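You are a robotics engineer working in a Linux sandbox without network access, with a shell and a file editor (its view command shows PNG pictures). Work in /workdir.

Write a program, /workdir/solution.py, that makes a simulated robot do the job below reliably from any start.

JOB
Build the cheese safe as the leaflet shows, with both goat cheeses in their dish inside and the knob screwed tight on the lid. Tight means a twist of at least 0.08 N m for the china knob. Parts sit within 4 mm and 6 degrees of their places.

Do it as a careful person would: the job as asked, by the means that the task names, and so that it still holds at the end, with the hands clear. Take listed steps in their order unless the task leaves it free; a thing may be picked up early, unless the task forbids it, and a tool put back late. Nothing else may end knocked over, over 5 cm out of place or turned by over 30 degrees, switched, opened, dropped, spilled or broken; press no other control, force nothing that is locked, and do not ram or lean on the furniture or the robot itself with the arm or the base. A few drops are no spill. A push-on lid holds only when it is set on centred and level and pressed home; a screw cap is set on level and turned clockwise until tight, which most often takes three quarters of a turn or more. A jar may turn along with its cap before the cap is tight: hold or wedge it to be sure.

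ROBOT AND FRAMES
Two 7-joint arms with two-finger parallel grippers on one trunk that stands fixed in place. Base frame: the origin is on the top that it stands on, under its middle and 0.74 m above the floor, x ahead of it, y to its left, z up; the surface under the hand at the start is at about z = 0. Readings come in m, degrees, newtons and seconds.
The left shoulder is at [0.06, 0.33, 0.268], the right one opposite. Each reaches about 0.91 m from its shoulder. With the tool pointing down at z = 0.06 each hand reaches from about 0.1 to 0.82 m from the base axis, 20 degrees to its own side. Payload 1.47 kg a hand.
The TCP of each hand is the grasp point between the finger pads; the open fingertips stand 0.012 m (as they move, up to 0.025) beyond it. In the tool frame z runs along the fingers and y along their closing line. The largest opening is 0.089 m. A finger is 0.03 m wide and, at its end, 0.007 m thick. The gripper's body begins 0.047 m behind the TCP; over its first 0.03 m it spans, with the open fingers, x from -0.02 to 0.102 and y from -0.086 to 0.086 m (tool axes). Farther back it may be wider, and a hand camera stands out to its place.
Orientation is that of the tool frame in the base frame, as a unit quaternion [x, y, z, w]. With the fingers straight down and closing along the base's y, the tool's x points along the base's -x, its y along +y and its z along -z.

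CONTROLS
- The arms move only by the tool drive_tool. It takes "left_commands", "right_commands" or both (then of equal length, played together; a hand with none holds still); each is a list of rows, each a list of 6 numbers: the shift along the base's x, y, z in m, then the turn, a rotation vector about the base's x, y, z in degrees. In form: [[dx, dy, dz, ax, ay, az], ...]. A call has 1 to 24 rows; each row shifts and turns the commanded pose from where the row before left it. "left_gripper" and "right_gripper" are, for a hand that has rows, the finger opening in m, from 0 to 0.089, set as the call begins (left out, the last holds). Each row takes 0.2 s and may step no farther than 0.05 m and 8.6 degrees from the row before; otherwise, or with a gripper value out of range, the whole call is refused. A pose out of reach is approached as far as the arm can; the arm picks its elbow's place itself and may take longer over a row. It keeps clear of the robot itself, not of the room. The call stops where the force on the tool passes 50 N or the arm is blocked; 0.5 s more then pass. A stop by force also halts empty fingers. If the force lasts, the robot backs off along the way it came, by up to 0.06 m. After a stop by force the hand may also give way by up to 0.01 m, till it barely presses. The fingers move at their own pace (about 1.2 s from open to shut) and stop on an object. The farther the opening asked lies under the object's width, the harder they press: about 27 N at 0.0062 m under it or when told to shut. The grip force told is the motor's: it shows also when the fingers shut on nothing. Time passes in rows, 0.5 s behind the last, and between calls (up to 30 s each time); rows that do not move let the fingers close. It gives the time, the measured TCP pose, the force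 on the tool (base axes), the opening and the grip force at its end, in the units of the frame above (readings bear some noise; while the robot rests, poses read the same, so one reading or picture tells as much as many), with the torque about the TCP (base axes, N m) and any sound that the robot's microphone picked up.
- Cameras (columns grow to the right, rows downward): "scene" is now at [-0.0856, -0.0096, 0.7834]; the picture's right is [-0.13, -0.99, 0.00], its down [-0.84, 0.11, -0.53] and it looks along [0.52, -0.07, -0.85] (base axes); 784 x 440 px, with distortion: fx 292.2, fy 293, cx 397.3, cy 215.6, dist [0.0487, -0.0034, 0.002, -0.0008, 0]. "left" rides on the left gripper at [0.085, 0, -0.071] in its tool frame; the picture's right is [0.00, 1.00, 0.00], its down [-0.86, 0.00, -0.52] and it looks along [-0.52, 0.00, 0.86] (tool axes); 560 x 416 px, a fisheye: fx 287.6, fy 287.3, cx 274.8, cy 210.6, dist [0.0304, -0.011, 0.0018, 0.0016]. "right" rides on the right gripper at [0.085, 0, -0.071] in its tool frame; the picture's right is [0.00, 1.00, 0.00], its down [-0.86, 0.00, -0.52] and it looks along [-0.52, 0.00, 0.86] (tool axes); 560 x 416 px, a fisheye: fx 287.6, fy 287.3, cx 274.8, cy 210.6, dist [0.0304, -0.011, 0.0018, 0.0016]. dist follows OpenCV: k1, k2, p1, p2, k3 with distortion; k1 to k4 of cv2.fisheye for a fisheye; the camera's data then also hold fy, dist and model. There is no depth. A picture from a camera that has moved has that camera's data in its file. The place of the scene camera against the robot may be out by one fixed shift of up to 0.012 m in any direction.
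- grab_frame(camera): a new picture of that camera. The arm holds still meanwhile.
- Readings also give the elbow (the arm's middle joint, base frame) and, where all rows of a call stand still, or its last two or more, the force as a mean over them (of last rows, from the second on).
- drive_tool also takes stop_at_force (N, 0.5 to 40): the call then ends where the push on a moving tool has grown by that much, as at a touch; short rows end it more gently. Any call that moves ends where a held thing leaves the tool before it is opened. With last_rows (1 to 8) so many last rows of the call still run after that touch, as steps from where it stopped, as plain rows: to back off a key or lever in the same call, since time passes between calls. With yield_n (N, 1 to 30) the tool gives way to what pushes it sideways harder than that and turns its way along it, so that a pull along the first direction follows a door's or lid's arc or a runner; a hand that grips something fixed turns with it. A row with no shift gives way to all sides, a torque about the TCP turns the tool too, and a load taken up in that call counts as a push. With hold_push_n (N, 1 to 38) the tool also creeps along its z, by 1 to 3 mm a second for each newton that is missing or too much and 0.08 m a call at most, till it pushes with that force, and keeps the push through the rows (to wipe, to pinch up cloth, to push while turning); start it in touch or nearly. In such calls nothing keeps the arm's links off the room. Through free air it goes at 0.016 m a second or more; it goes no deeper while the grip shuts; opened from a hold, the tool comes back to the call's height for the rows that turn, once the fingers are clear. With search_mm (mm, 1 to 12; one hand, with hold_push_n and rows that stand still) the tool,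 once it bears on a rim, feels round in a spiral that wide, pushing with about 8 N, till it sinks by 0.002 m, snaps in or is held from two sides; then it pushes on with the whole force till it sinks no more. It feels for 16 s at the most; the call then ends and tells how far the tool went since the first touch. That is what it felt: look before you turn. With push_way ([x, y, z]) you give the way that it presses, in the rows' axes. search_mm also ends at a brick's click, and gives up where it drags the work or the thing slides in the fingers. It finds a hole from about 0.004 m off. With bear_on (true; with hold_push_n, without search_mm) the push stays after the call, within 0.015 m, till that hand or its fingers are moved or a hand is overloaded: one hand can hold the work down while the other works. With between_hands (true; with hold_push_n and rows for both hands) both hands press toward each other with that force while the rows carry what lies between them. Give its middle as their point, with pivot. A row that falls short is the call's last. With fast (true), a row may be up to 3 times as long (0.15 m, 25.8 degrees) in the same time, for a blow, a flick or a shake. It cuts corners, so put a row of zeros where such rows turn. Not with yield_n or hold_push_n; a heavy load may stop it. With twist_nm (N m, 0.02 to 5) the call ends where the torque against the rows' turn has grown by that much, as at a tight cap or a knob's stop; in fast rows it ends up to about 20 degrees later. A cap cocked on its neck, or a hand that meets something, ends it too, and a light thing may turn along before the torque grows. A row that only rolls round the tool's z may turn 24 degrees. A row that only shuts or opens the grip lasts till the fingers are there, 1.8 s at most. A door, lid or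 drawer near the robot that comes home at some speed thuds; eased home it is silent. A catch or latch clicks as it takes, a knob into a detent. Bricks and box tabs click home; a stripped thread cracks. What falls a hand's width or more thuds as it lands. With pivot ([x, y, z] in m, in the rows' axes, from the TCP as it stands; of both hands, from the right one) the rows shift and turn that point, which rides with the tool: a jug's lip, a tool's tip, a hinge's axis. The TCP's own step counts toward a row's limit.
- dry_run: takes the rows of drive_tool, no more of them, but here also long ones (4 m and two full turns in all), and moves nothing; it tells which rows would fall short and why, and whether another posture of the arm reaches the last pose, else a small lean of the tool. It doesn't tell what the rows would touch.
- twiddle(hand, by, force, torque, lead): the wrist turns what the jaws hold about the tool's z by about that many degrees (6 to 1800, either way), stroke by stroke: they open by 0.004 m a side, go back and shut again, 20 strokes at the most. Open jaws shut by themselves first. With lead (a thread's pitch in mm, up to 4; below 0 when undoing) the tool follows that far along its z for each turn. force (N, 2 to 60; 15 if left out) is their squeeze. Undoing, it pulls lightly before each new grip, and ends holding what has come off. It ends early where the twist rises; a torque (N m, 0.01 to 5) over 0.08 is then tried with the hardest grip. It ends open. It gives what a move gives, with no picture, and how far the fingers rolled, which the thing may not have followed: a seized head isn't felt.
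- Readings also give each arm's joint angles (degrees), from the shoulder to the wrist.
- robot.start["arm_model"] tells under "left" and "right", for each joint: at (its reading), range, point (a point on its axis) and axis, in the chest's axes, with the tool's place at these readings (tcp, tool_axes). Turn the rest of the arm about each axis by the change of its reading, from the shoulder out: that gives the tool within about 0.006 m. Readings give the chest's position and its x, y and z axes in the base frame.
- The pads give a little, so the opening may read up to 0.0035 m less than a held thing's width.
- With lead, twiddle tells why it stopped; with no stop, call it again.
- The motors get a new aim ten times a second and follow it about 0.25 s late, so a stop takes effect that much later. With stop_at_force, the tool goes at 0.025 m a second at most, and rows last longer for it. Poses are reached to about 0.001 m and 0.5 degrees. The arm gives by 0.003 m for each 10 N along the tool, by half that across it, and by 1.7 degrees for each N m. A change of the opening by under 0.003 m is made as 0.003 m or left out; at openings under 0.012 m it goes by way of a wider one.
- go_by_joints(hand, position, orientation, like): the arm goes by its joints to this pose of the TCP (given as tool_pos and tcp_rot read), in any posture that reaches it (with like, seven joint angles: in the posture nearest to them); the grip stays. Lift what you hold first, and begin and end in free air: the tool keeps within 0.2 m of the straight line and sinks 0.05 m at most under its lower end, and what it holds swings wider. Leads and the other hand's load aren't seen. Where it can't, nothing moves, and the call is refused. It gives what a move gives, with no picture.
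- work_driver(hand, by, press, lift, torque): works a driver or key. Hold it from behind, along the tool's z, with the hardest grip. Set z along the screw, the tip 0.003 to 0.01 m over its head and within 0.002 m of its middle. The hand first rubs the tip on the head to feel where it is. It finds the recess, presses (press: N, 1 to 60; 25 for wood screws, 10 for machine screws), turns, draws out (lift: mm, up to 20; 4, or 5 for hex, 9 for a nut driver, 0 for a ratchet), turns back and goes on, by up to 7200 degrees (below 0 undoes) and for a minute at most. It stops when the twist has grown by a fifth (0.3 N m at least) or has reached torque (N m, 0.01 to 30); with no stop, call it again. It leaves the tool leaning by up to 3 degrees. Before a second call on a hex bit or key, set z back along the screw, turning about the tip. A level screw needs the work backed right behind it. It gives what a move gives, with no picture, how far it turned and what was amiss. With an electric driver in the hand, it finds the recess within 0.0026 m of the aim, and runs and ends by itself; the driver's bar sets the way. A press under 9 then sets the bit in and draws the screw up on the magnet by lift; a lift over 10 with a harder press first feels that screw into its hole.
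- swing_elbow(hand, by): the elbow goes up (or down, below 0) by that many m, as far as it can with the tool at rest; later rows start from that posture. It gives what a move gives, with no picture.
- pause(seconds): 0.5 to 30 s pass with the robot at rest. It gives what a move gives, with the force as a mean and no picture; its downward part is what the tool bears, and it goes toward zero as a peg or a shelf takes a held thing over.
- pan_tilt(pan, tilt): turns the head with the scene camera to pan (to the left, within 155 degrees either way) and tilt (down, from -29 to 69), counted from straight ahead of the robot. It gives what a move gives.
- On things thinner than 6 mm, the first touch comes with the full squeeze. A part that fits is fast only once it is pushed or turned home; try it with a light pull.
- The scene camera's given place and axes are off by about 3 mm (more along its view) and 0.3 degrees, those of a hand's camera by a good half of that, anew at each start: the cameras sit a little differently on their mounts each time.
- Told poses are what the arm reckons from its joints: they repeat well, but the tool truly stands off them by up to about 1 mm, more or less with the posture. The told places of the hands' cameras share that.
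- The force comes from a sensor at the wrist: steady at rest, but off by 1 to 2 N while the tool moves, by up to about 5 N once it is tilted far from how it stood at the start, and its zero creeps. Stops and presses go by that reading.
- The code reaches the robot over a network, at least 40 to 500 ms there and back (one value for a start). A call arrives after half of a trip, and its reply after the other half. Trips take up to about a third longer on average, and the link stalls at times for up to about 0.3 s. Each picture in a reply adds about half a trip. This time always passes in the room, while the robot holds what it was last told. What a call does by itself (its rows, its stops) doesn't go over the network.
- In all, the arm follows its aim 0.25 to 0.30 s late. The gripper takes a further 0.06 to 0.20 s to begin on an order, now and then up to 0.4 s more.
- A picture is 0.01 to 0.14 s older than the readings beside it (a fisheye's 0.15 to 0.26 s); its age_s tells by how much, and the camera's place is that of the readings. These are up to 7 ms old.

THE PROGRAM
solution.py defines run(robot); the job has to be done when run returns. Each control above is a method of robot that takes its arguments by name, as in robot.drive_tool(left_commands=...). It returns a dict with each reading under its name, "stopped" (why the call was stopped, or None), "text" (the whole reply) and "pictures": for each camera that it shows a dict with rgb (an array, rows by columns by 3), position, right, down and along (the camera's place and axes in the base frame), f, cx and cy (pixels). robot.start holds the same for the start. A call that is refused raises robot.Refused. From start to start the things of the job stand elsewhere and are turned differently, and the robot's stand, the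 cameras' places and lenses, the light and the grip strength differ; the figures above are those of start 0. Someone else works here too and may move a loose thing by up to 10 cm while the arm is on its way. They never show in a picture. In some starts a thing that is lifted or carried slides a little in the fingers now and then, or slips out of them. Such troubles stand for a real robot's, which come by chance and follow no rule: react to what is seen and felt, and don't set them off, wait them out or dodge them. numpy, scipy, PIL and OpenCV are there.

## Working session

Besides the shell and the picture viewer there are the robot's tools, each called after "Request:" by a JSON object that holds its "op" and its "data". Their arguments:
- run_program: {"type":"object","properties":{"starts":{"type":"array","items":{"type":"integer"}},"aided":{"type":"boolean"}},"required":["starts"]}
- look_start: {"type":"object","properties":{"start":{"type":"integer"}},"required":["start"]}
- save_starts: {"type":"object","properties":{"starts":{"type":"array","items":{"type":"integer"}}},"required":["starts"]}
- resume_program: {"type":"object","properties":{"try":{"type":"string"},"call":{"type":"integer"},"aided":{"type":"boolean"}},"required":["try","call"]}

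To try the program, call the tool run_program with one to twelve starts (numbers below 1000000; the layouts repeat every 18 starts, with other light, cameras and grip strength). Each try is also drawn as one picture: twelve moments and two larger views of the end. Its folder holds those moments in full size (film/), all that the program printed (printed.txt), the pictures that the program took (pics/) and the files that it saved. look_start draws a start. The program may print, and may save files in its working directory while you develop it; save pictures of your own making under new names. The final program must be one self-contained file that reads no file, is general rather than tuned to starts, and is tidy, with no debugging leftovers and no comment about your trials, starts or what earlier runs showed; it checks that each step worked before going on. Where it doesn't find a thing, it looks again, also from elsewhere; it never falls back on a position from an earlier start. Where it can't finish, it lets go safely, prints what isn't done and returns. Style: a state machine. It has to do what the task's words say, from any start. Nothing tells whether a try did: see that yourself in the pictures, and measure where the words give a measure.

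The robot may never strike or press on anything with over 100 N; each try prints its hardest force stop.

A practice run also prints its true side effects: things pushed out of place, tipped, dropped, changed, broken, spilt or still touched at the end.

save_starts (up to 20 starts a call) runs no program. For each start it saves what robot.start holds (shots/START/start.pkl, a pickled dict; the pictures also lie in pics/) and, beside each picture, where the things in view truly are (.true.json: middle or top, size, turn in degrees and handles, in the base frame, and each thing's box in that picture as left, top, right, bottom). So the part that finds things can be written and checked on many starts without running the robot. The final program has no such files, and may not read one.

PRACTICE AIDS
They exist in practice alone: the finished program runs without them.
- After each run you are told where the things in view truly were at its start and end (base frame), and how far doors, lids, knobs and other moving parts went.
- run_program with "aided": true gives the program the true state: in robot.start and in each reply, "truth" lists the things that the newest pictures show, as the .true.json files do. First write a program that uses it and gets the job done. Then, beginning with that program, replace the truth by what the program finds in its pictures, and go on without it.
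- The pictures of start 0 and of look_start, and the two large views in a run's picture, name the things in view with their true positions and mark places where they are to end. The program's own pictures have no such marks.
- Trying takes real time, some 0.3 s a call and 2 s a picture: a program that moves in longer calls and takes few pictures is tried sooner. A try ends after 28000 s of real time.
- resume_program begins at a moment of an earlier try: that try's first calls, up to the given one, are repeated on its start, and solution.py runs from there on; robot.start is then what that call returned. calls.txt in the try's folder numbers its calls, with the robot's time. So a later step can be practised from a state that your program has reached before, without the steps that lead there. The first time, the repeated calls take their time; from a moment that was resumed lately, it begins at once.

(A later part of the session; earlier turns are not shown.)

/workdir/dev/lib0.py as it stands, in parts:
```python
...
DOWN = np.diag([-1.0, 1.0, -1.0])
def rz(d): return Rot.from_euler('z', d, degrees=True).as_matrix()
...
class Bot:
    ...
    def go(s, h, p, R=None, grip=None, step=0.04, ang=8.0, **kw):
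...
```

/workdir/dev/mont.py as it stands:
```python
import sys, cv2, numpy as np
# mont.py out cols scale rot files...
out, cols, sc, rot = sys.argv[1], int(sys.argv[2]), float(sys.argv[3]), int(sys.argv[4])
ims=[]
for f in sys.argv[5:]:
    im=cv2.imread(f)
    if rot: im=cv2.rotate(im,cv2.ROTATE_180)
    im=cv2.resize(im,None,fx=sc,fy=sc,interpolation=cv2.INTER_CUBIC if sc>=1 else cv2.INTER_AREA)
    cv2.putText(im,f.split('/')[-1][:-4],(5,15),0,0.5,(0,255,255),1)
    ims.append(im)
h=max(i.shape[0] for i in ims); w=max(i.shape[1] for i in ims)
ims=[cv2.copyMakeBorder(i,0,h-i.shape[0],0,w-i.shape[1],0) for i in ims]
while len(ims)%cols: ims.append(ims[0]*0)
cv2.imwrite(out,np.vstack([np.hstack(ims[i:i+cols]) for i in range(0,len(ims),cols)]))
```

View /workdir/tmp/a.png

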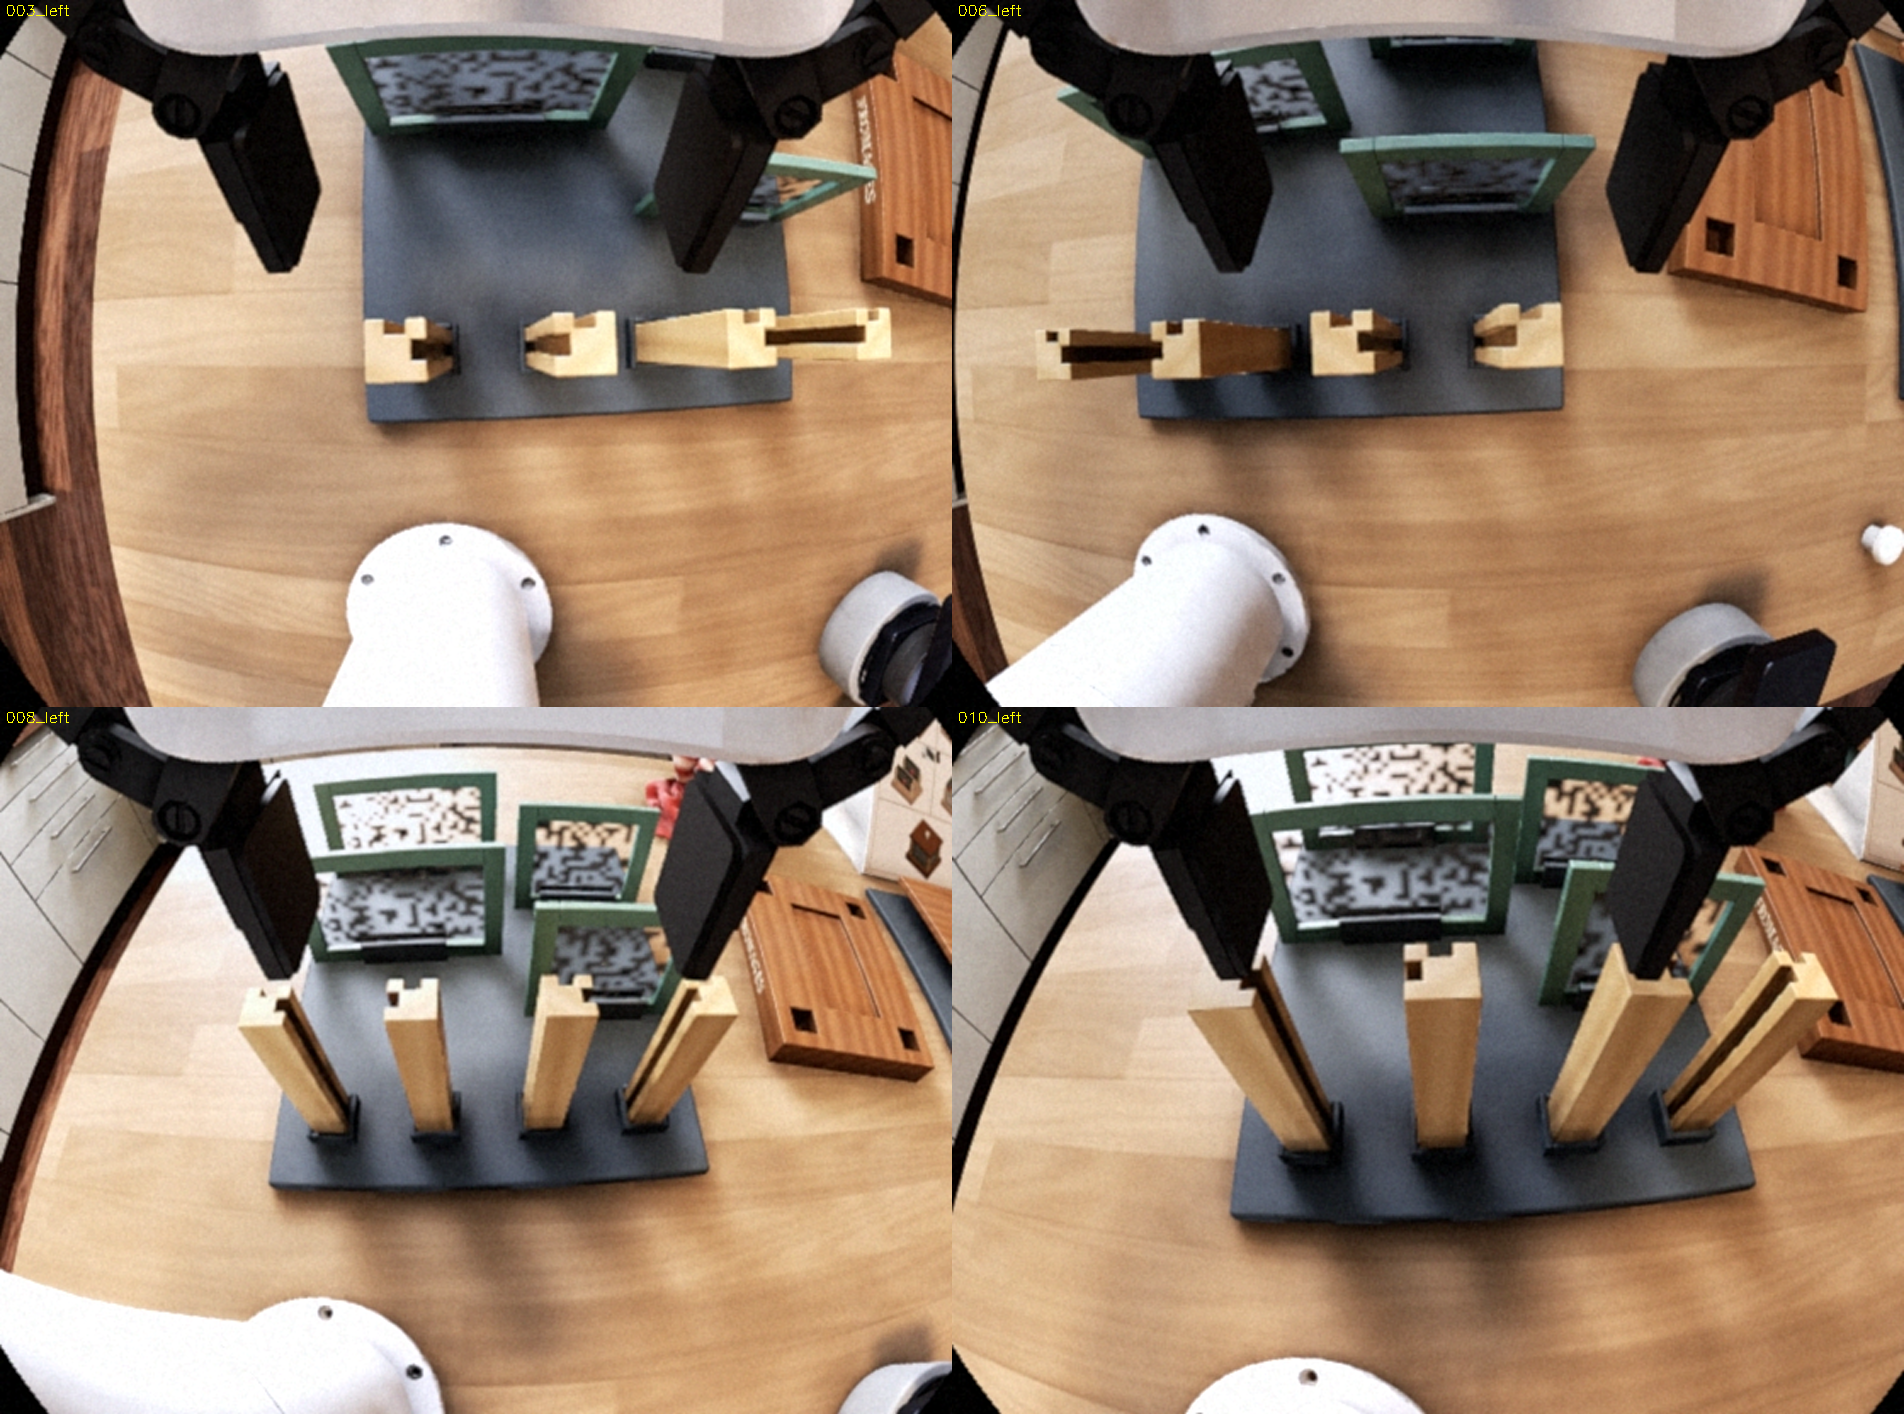

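View /workdir/tmp/b.png

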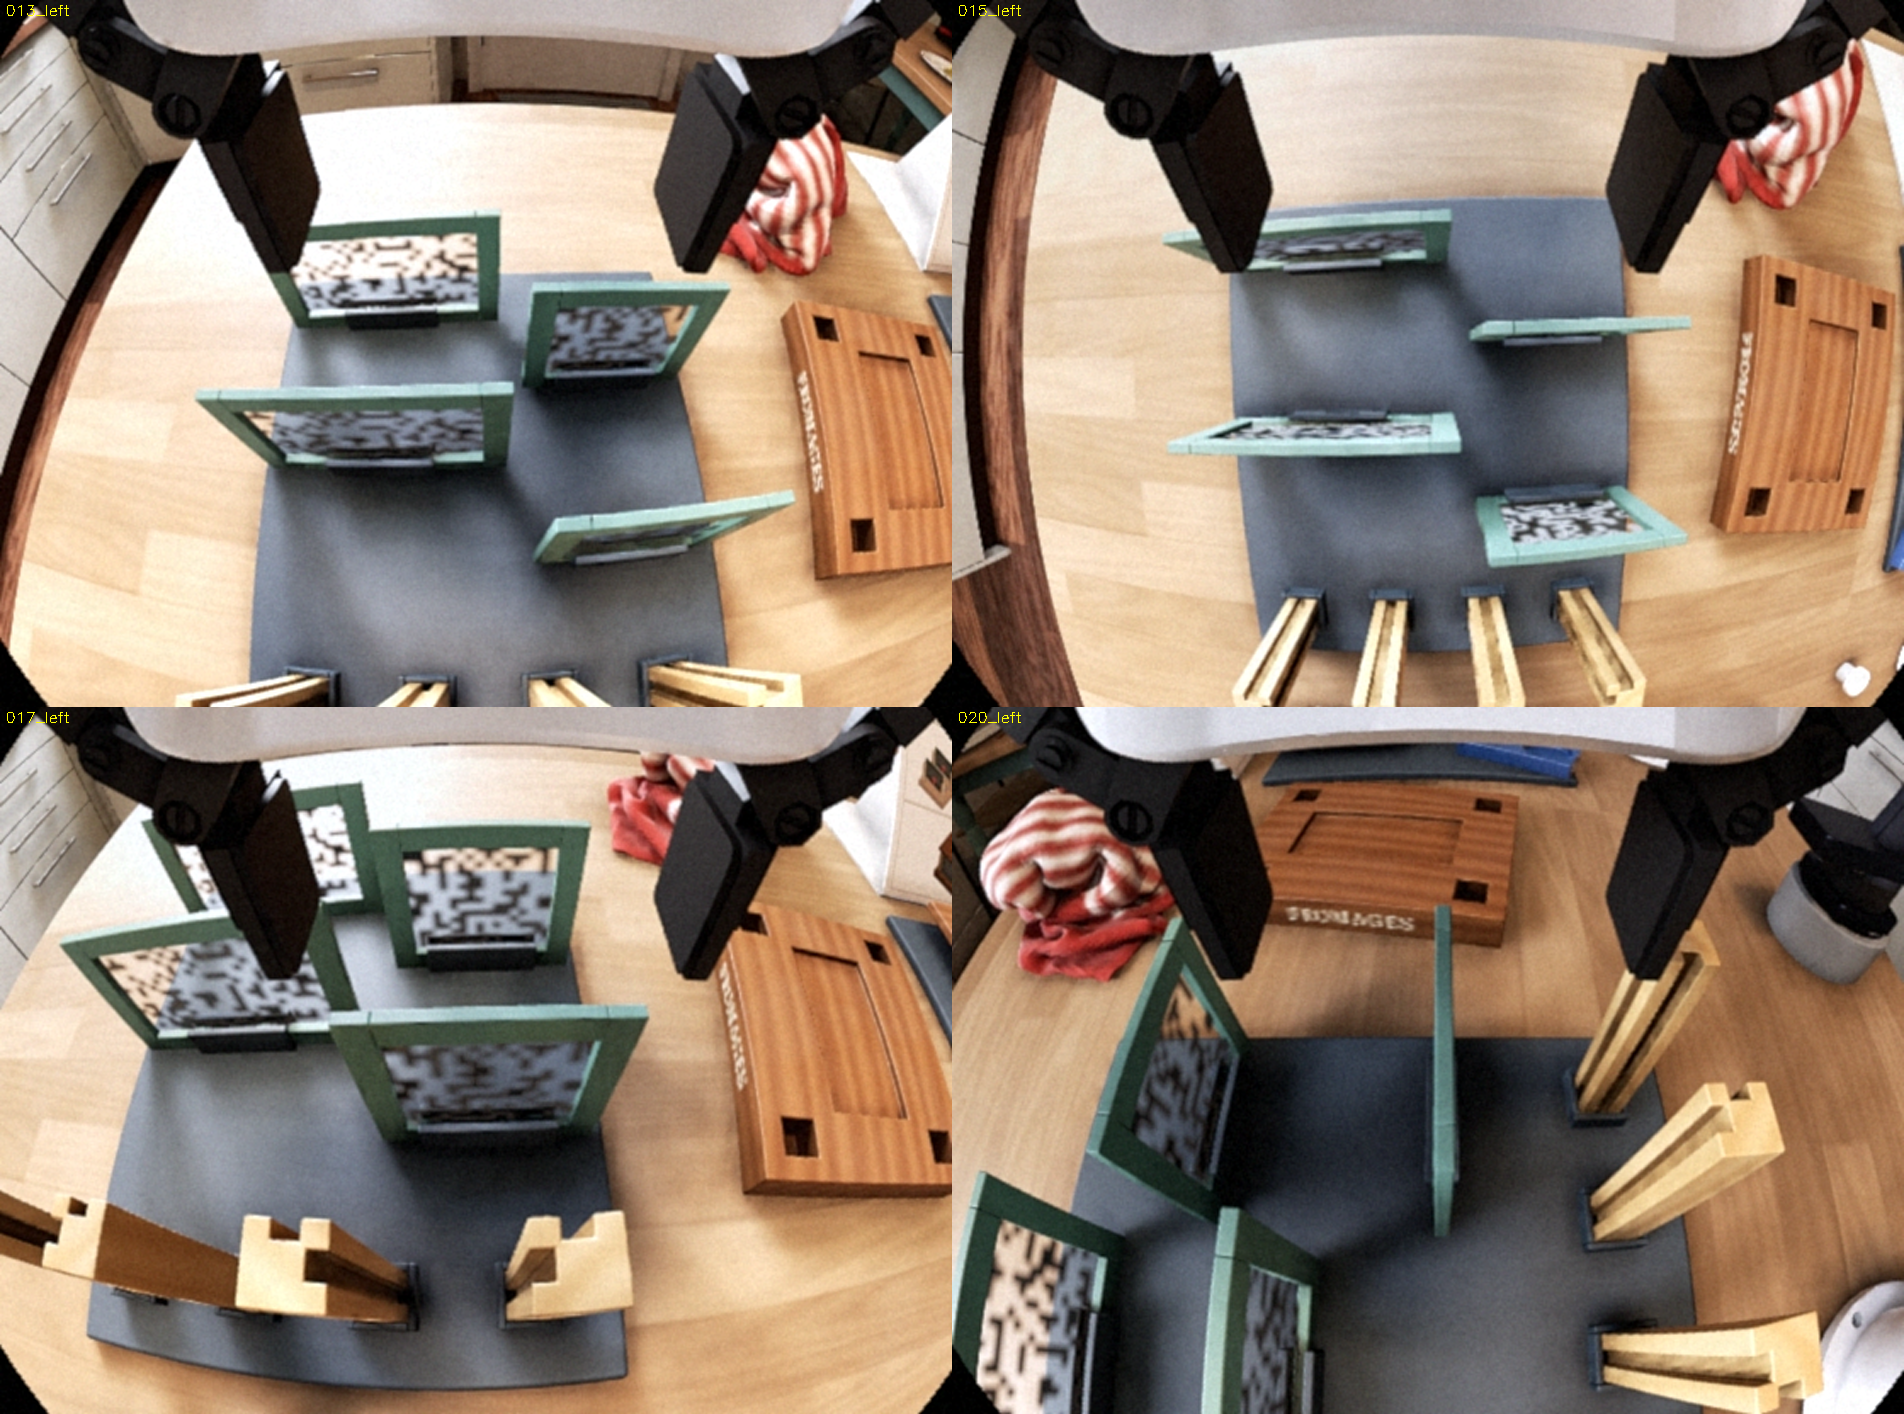

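View /workdir/tmp/c.png

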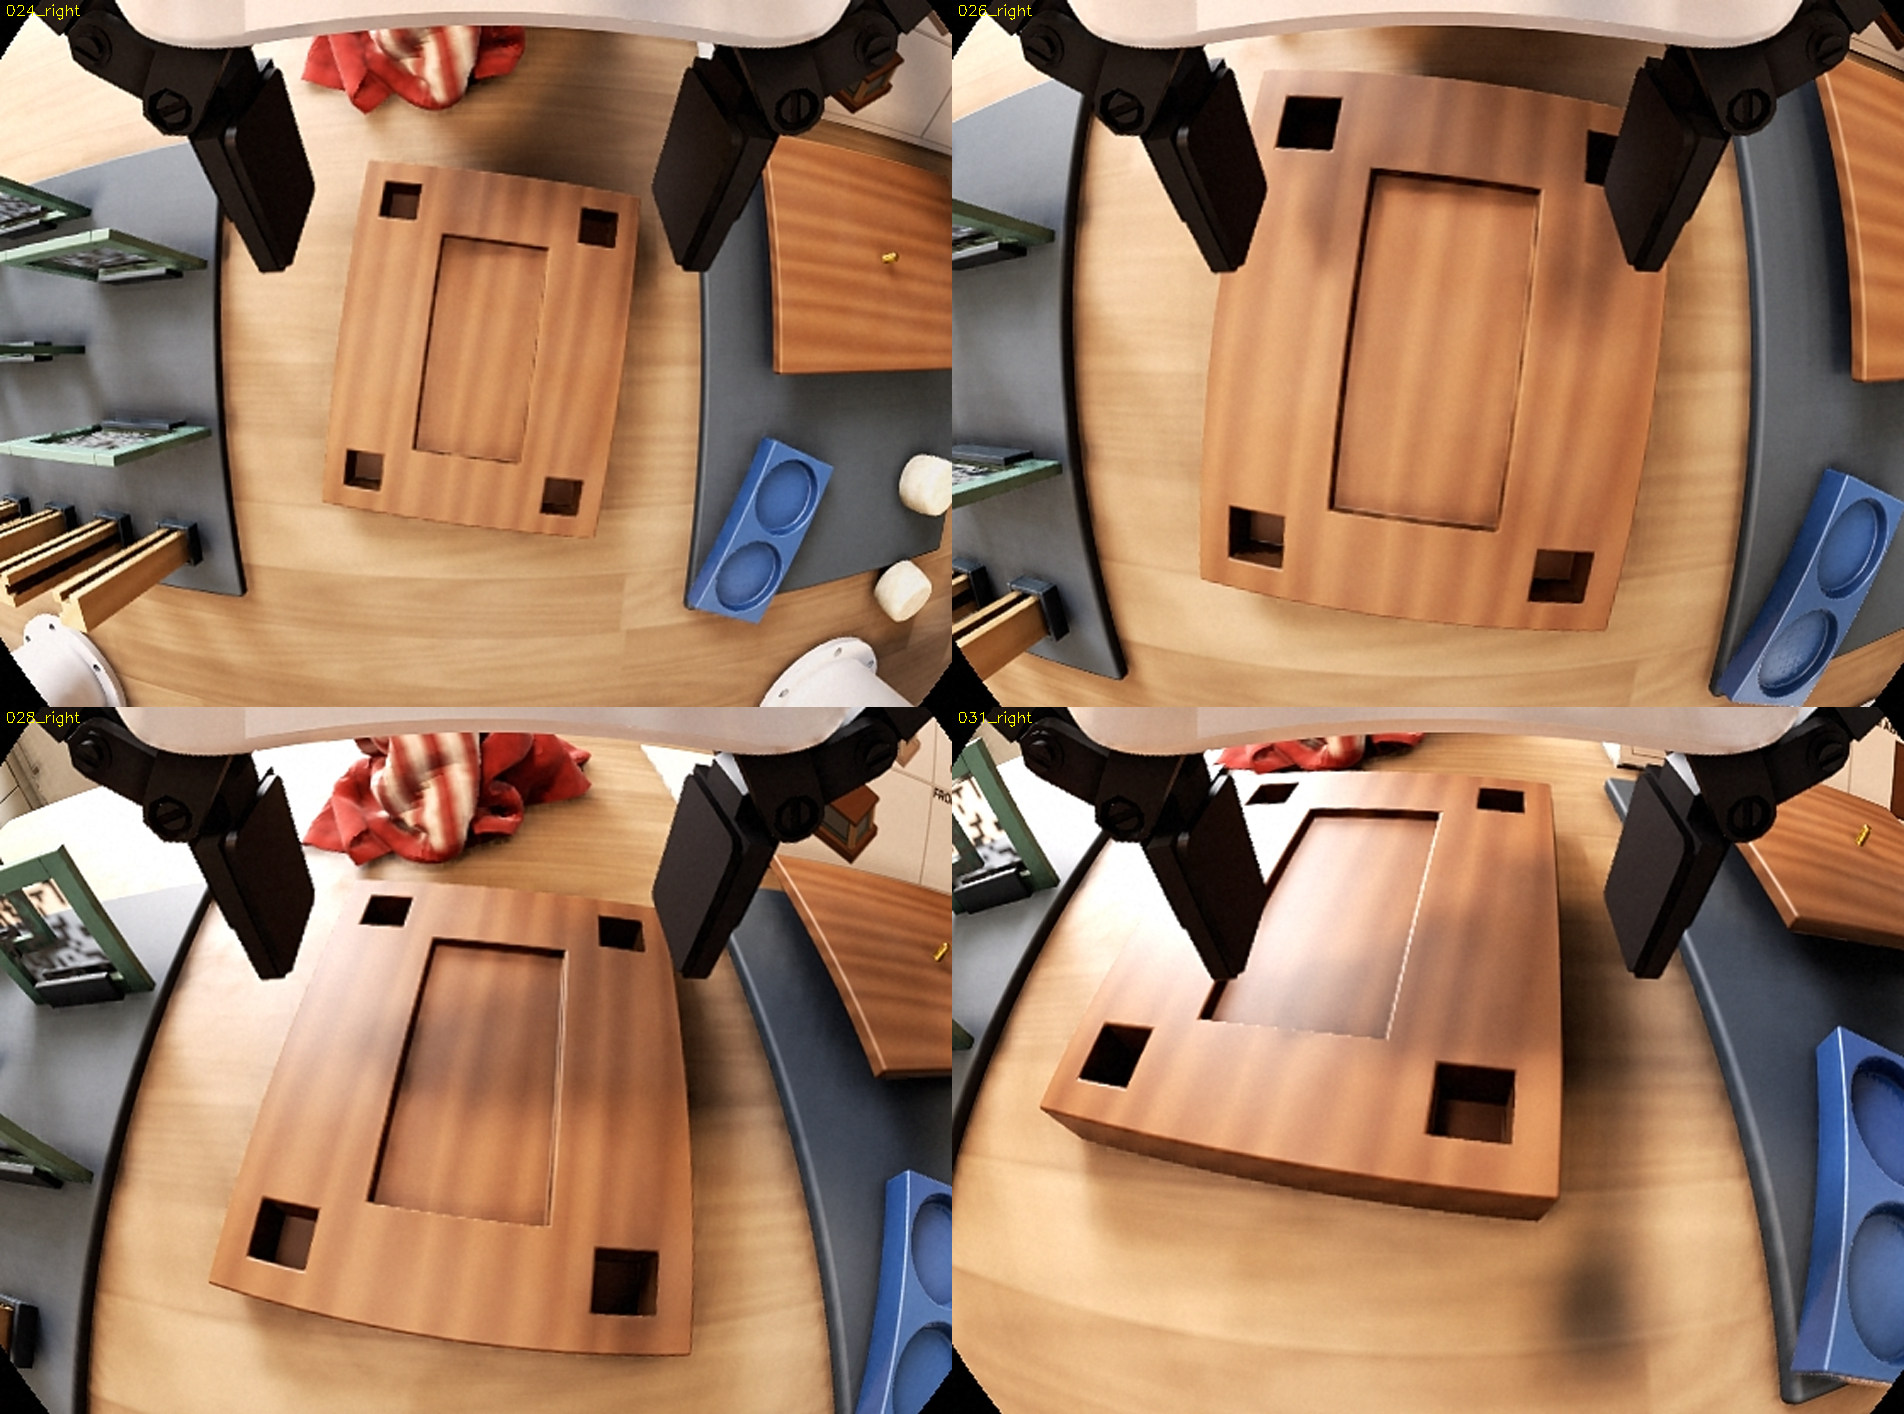

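View /workdir/tmp/d.png

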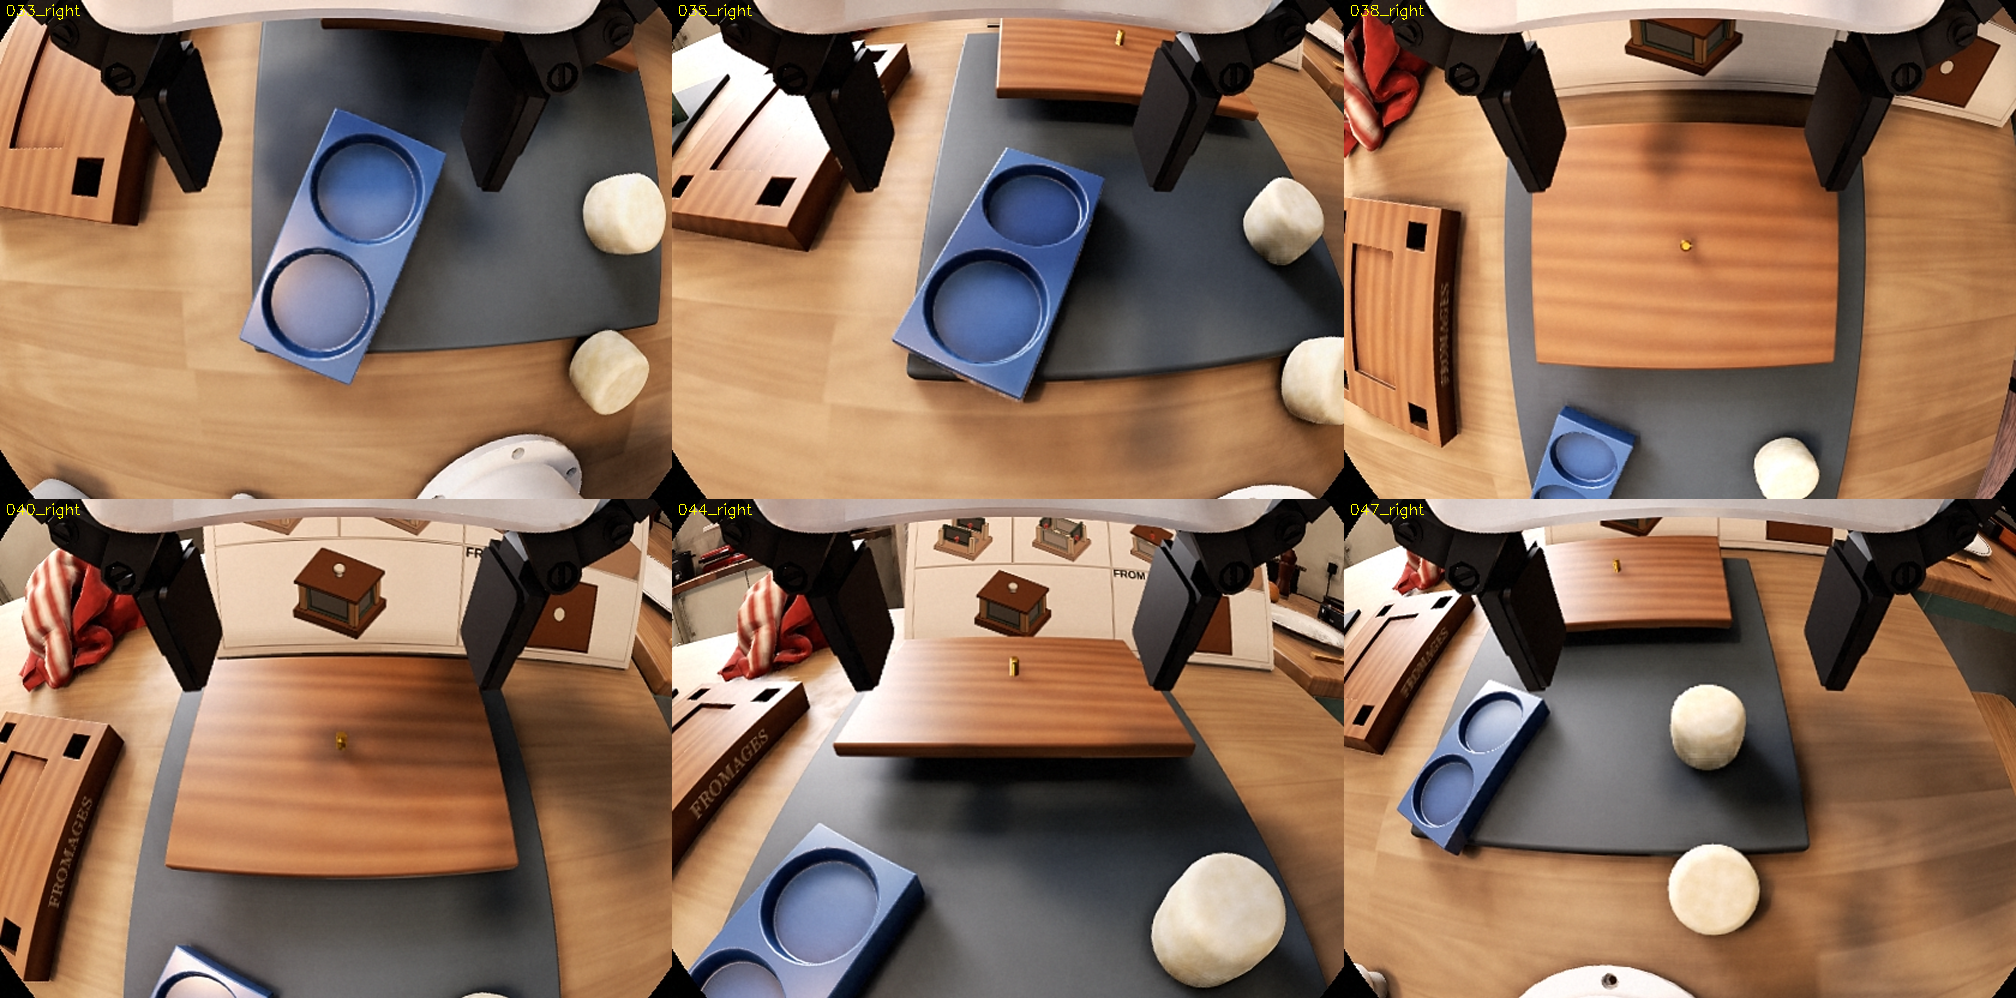

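```bash
cd /workdir; cat > dev/vis.py <<'EOF'
import json, cv2, numpy as np
def load(path):
    d = json.load(open(path + '.json'))
    for k in ('position','right','down','along','dist'): d[k] = np.array(d[k], float)
    d['rgb'] = cv2.imread(path + '.png')[:, :, ::-1].copy()
    return d
def project(c, P):
    P = np.asarray(P, float); d = P - c['position']
    x, y, z = d @ c['right'], d @ c['down'], d @ c['along']
    k = c['dist']
    if c['model'] == 'fisheye':
        r = np.hypot(x, y) + 1e-12; t = np.arctan2(r, z); t2 = t * t
        s = t * (1 + t2 * (k[0] + t2 * (k[1] + t2 * (k[2] + t2 * k[3])))) / r
        u, v = x * s, y * s
    else:
        x, y = x / z, y / z; r2 = x * x + y * y
        s = 1 + r2 * (k[0] + r2 * (k[1] + r2 * k[4]))
        u = x * s + 2 * k[2] * x * y + k[3] * (r2 + 2 * x * x); v = y * s + k[2] * (r2 + 2 * y * y) + 2 * k[3] * x * y
    return np.stack([c['f'] * u + c['cx'], c['fy'] * v + c['cy']], -1)
def ortho(c, centre, yaw, w, h, res, grid=0.01):
    a = np.radians(yaw); ex = np.array([np.cos(a), np.sin(a), 0]); ey = np.array([-np.sin(a), np.cos(a), 0])
    u = (np.arange(int(round(w / res)) + 1)) * res - w / 2; v = h / 2 - (np.arange(int(round(h / res)) + 1)) * res
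    P = np.array(centre) + u[None, :, None] * ex + v[:, None, None] * ey
    uv = project(c, P).astype(np.float32)
    im = cv2.remap(c['rgb'], uv[..., 0], uv[..., 1], cv2.INTER_CUBIC)[:, :, ::-1].copy()
    if grid:
        for x in np.arange(-np.floor(w / 2 / grid), np.floor(w / 2 / grid) + 1):
            for y in np.arange(-np.floor(h / 2 / grid), np.floor(h / 2 / grid) + 1):
                cv2.circle(im, (int(round((x * grid + w / 2) / res)), int(round((h / 2 - y * grid) / res))), 2 if (x or y) else 4, (0, 255, 0), -1)
    return im
EOF
cat > tmp/t.py <<'EOF'
import sys; sys.path.insert(0,'dev')
from vis import *
P='runs/004_start1/pics/'
a=ortho(load(P+'026_right'),[0.359,-0.045,0.026],-8,0.22,0.18,0.00025)
b=ortho(load(P+'033_right'),[0.239,-0.226,0.026],-23,0.22,0.08,0.00025)
c=ortho(load(P+'038_right'),[0.418,-0.31,0.038],-90,0.22,0.18,0.00025)
d=np.hstack([ortho(load(P+'003_left'),[0.227,0.275,0.125],2,0.04,0.04,0.000125,0.005),ortho(load(P+'006_left'),[0.229,0.215,0.125],2,0.04,0.04,0.000125,0.005)])
d=cv2.copyMakeBorder(d,0,0,0,a.shape[1]-d.shape[1],0)
cv2.imwrite('tmp/a.png',np.hstack([np.vstack([a,b]),np.vstack([c,d])]))
EOF
python3 tmp/t.py
```

```text
(no output)
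```

View /workdir/tmp/a.png

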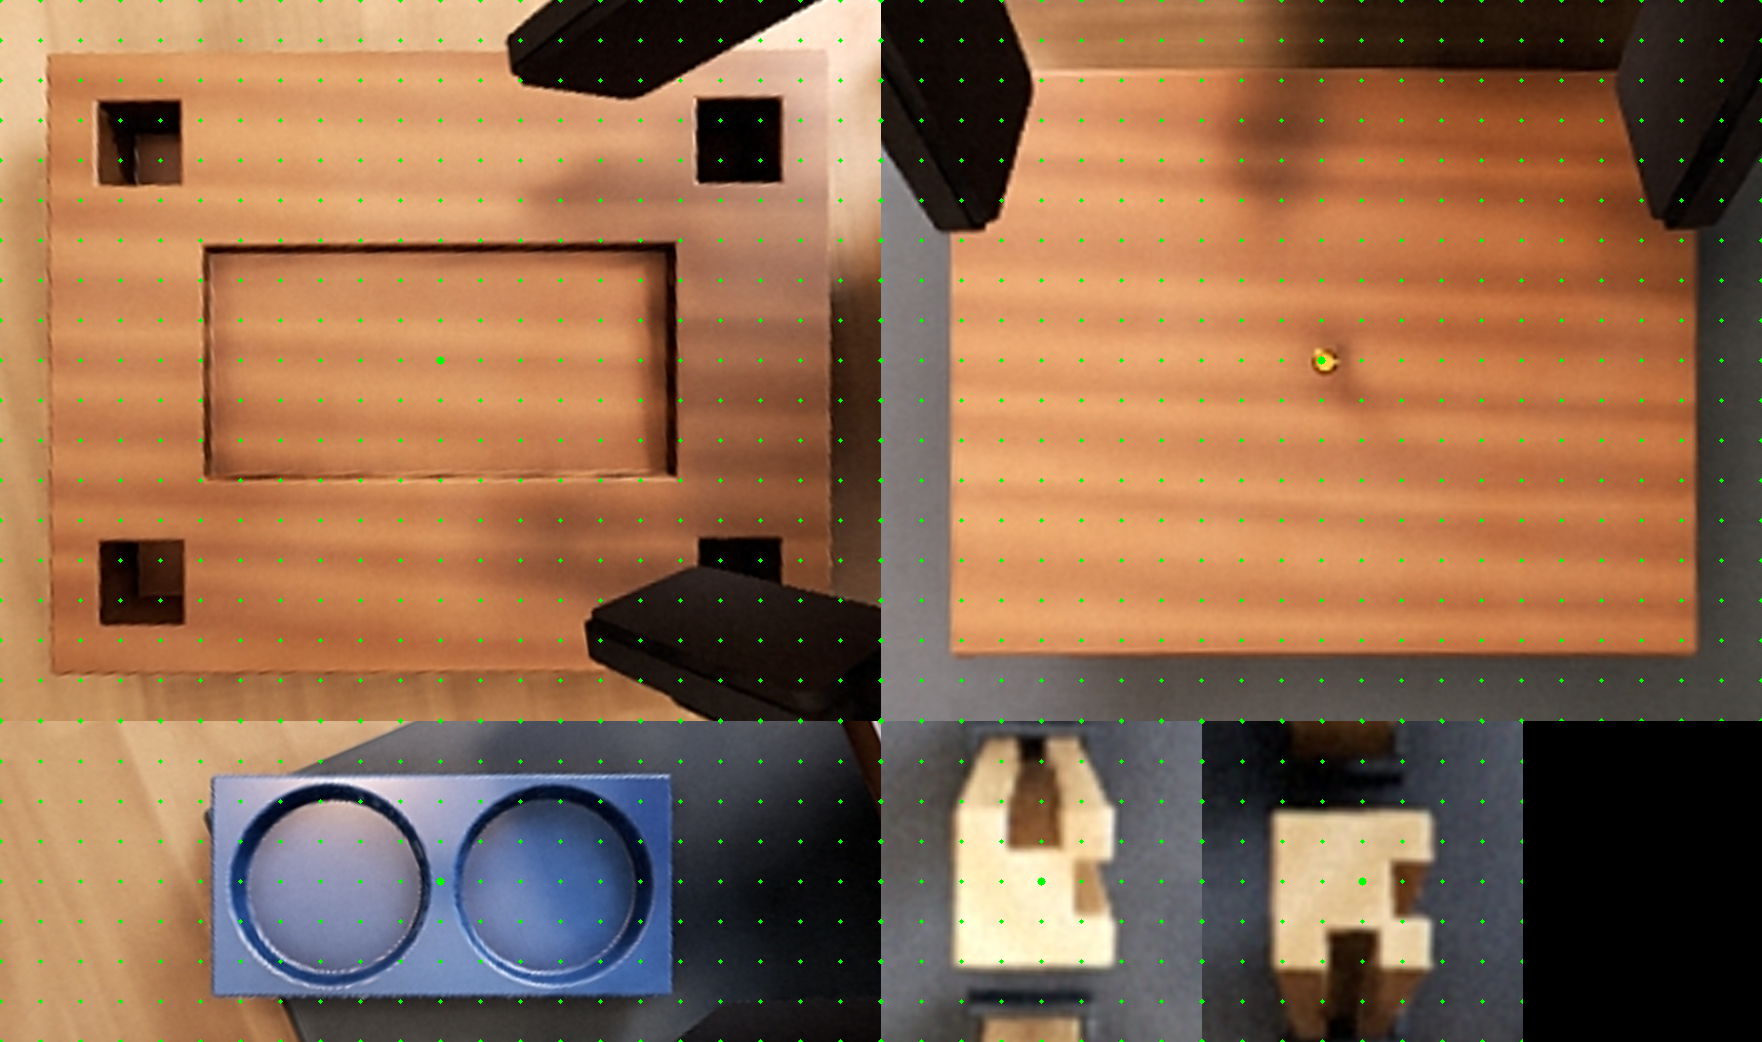

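```bash
cd /workdir
cat dev/lib0.py > solution.py; cat >> solution.py <<'EOF'
def run(robot):
    b = Bot(robot)
    b.go('left', [0.35, 0.0, 0.2], rz(30) @ DOWN)
    def cam():
        p = robot.grab_frame(camera='left')['pictures']['left']
        return p
    def show(r, tag):
        p, R = np.array(r['left_tool_pos']), Rot.from_quat(r['left_tcp_rot']).as_matrix()
        print(tag, ((p - [0.35, 0, 0.2]) * 1000).round(1), Rot.from_matrix(R @ (rz(30) @ DOWN).T).as_rotvec(degrees=True).round(2), r['left_force'], r['left_joint angles'], r['time'])
    for i in range(3): show(robot.pause(seconds=0.5), 'pause')
    for i in range(3): show(robot.drive_tool(left_commands=[[0]*6]), 'zero')
    for ax in range(3):
        for s in (1, 1, 1, 1, -1, -1, -1, -1):
            row = [0.0]*6; row[ax] = 0.0003 * s
            show(robot.drive_tool(left_commands=[row]), 'ax%d %+d' % (ax, s))
    for s in (1, 1, 1, -1, -1, -1):
        show(robot.drive_tool(left_commands=[[0,0,0,0.2*s,0,0]]), 'rx %+d' % s)
    for s in (-1, -1, -1, 1,1,1):
        show(robot.drive_tool(left_commands=[[0,0,0.002*s,0,0,0]]*3), 'z6 %+d' % s)
    r = robot.dry_run(left_commands=[[-0.175, 0.29, -0.085, 0, 0, 0]]); print(r)
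    r = robot.dry_run(left_commands=[[0,0,0,0,0,90],[-0.175, 0.29, -0.085, 0, 0, 0]]); print(r)
    r = robot.dry_run(left_commands=[[0,0,0,0,0,150],[-0.175, 0.29, -0.085, 0, 0, 0]]); print(r)
    r = robot.dry_run(left_commands=[[0,0,0,0,0,-120],[-0.175, 0.29, -0.085, 0, 0, 0]]); print(r)
    r = robot.dry_run(right_commands=[[-0.276, -0.165, -0.26, 0, 0, 0]]); print(r)
    r = robot.dry_run(right_commands=[[0,0,0,0,0,180],[-0.276, -0.165, -0.26, 0, 0, 0]]); print(r)
    r = robot.dry_run(right_commands=[[0,0,0,0,0,90],[-0.29, 0.06, -0.27, 0, 0, 0]]); print(r)
    print(robot.start['arm_model'])
    print([m for m in dir(robot) if not m.startswith('_')])
EOF
```

```text
(no output)
```

Request:
{"op": "run_program", "data": {"starts": [4]}}

```text
start 4: the program ran to its end; ended at 45 s after 50 calls; force stops 0; side effects: none; picture: runs/005_start4/film.png
truly, at the start (base frame, m): cheese safe base middle [0.278, -0.079, 0.013], turned -158.0 degrees; grooved post middle [0.175, 0.29, 0.068], turned -90.0 degrees; grooved post middle [0.175, 0.23, 0.068], turned 0.0 degrees; grooved post middle [0.175, 0.17, 0.068], turned -90.0 degrees; grooved post middle [0.175, 0.11, 0.068], turned 0.0 degrees; long gauze panel middle [0.405, 0.255, 0.057], turned -90.0 degrees; long gauze panel middle [0.305, 0.255, 0.057], turned -90.0 degrees; short gauze panel middle [0.355, 0.125, 0.057], turned -90.0 degrees; short gauze panel middle [0.25, 0.125, 0.057], turned -90.0 degrees; blue stoneware dish middle [0.194, -0.263, 0.018], turned 158.0 degrees; goat cheese middle [0.236, -0.386, 0.027], turned 46.0 degrees; goat cheese middle [0.098, -0.437, 0.017], turned 81.0 degrees; cheese safe lid middle [0.368, -0.36, 0.036], turned -90.0 degrees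; china knob middle [0.083, -0.21, 0.016], turned 2.0 degrees; small red t-shirt middle [0.561, -0.071, 0.032], its own corners (two of the hem, then the upper outer ends) [[0.476, -0.086, 0.002], [0.553, -0.067, 0.001], [0.609, -0.169, 0.001], [0.504, 0.003, 0.001]], the middle of its top edge [0.651, -0.099, 0.002], 21% lying open; panel board middle [0.29, 0.2, 0.015], turned -90.0 degrees
truly, at the end (base frame, m): cheese safe base middle [0.278, -0.079, 0.013], turned -158.0 degrees; grooved post middle [0.175, 0.29, 0.068], turned -90.0 degrees; grooved post middle [0.175, 0.23, 0.068], turned 0.0 degrees; grooved post middle [0.175, 0.17, 0.068], turned -90.0 degrees; grooved post middle [0.175, 0.11, 0.068], turned 0.0 degrees; long gauze panel middle [0.405, 0.255, 0.057], turned -90.0 degrees; long gauze panel middle [0.305, 0.255, 0.057], turned -90.0 degrees; short gauze panel middle [0.355, 0.125, 0.057], turned -90.0 degrees; short gauze panel middle [0.25, 0.125, 0.057], turned -90.0 degrees; blue stoneware dish middle [0.194, -0.263, 0.018], turned 158.0 degrees; goat cheese middle [0.236, -0.386, 0.027], turned 46.0 degrees; goat cheese middle [0.098, -0.437, 0.017], turned 81.0 degrees; cheese safe lid middle [0.368, -0.36, 0.036], turned -90.0 degrees; china knob middle [0.083, -0.21, 0.016], turned 2.0 degrees; small red t-shirt middle [0.561, -0.071, 0.032], its own corners (two of the hem, then the upper outer ends) [[0.476, -0.086, 0.002], [0.553, -0.067, 0.001], [0.609, -0.169, 0.001], [0.504, 0.003, 0.001]], the middle of its top edge [0.651, -0.099, 0.002], 21% lying open; panel board middle [0.29, 0.2, 0.015], turned -90.0 degrees
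e reaches the last pose from here)", 'pictures': {}}
{'stopped': None, 'text': "right hand would fall short: row 1, 2 (row 1: the arm would meet the robot's body; short by 0.0 m and 88.0 degrees; no clear posture reaches the last pose from here)", 'right hand would fall short': "row 1, 2 (row 1: the arm would meet the robot's body; short by 0.0 m and 88.0 degrees; no clear posture reaches the last pose from here)", 'pictures': {}}
{'stopped': None, 'text': 'right hand would fall short: row 2 (row 2: joint 2, 4 at its end (1 is at the shoulder); short by 0.095 m and 0.0 degrees; no clear posture reaches the last pose from here; it does with the tool turned by [-30.0, 0.0, 0.0] degrees about the base axes)', 'right hand would fall short': 'row 2 (row 2: joint 2, 4 at its end (1 is at the shoulder); short by 0.095 m and 0.0 degrees; no clear posture reaches the last pose from here; it does with the tool turned by [-30.0, 0.0, 0.0] degrees about the base axes)', 'pictures': {}}
{'left': {'at': [27.05, -3.37, 3.34, 117.97, 0.22, 65.37, -149.74], 'range': [[-175.0, 175.0], [-116.0, 118.0], [-175.0, 175.0], [-3.0, 181.0], [-175.0, 175.0], [-95.0, 178.0], [-175.0, 175.0]], 'point': [[0.06, 0.33, 0.0], [0.06, 0.33, 0.0], [0.0447, 0.3378, 0.2925], [0.0899, 0.3113, 0.2956], [0.3865, 0.1377, 0.2234], [0.3865, 0.1377, 0.2234], [0.4521, 0.0993, 0.1265]], 'axis': [[0.0, 0.0, -1.0], [0.4548, 0.8906, 0.0], [0.0523, -0.0267, -0.9983], [0.5058, 0.8626, 0.0034], [-0.785, 0.4586, 0.4164], [0.5045, 0.8634, 0.0], [-0.0003, 0.0002, 1.0]], 'slides': [False, False, False, False, False, False, False], 'tcp': [0.4522, 0.0993, -0.0233], 'tool_axes': [[-1.0, 0.0006, -0.0003], [0.0006, 1.0, -0.0002], [0.0003, -0.0002, -1.0]]}, 'right': {'at': [71.23, -47.32, -41.8, 131.01, -29.25, 88.09, -139.04], 'range':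 [[-175.0, 175.0], [-116.0, 118.0], [-175.0, 175.0], [-3.0, 181.0], [-175.0, 175.0], [-95.0, 178.0], [-175.0, 175.0]], 'point': [[0.06, -0.33, 0.0], [0.06, -0.33, 0.0], [-0.0093, -0.534, 0.1986], [0.0324, -0.5201, 0.2274], [0.3172, -0.3227, 0.2842], [0.3172, -0.3227, 0.2842], [0.3746, -0.2726, 0.1874]], 'axis': [[0.0, 0.0, 1.0], [-0.9468, 0.3217, 0.0], [-0.2365, -0.6961, 0.6779], [-0.5604, 0.6677, 0.4901], [0.7541, 0.656, -0.0313], [-0.6563, 0.7545, 0.0019], [0.0003, 0.0028, -1.0]], 'slides': [False, False, False, False, False, False, False], 'tcp': [0.3746, -0.2722, 0.0376], 'tool_axes': [[-1.0, -0.0009, -0.0003], [-0.0009, 1.0, 0.0028], [0.0003, 0.0028, -1.0]]}}
['Refused', 'start']
```

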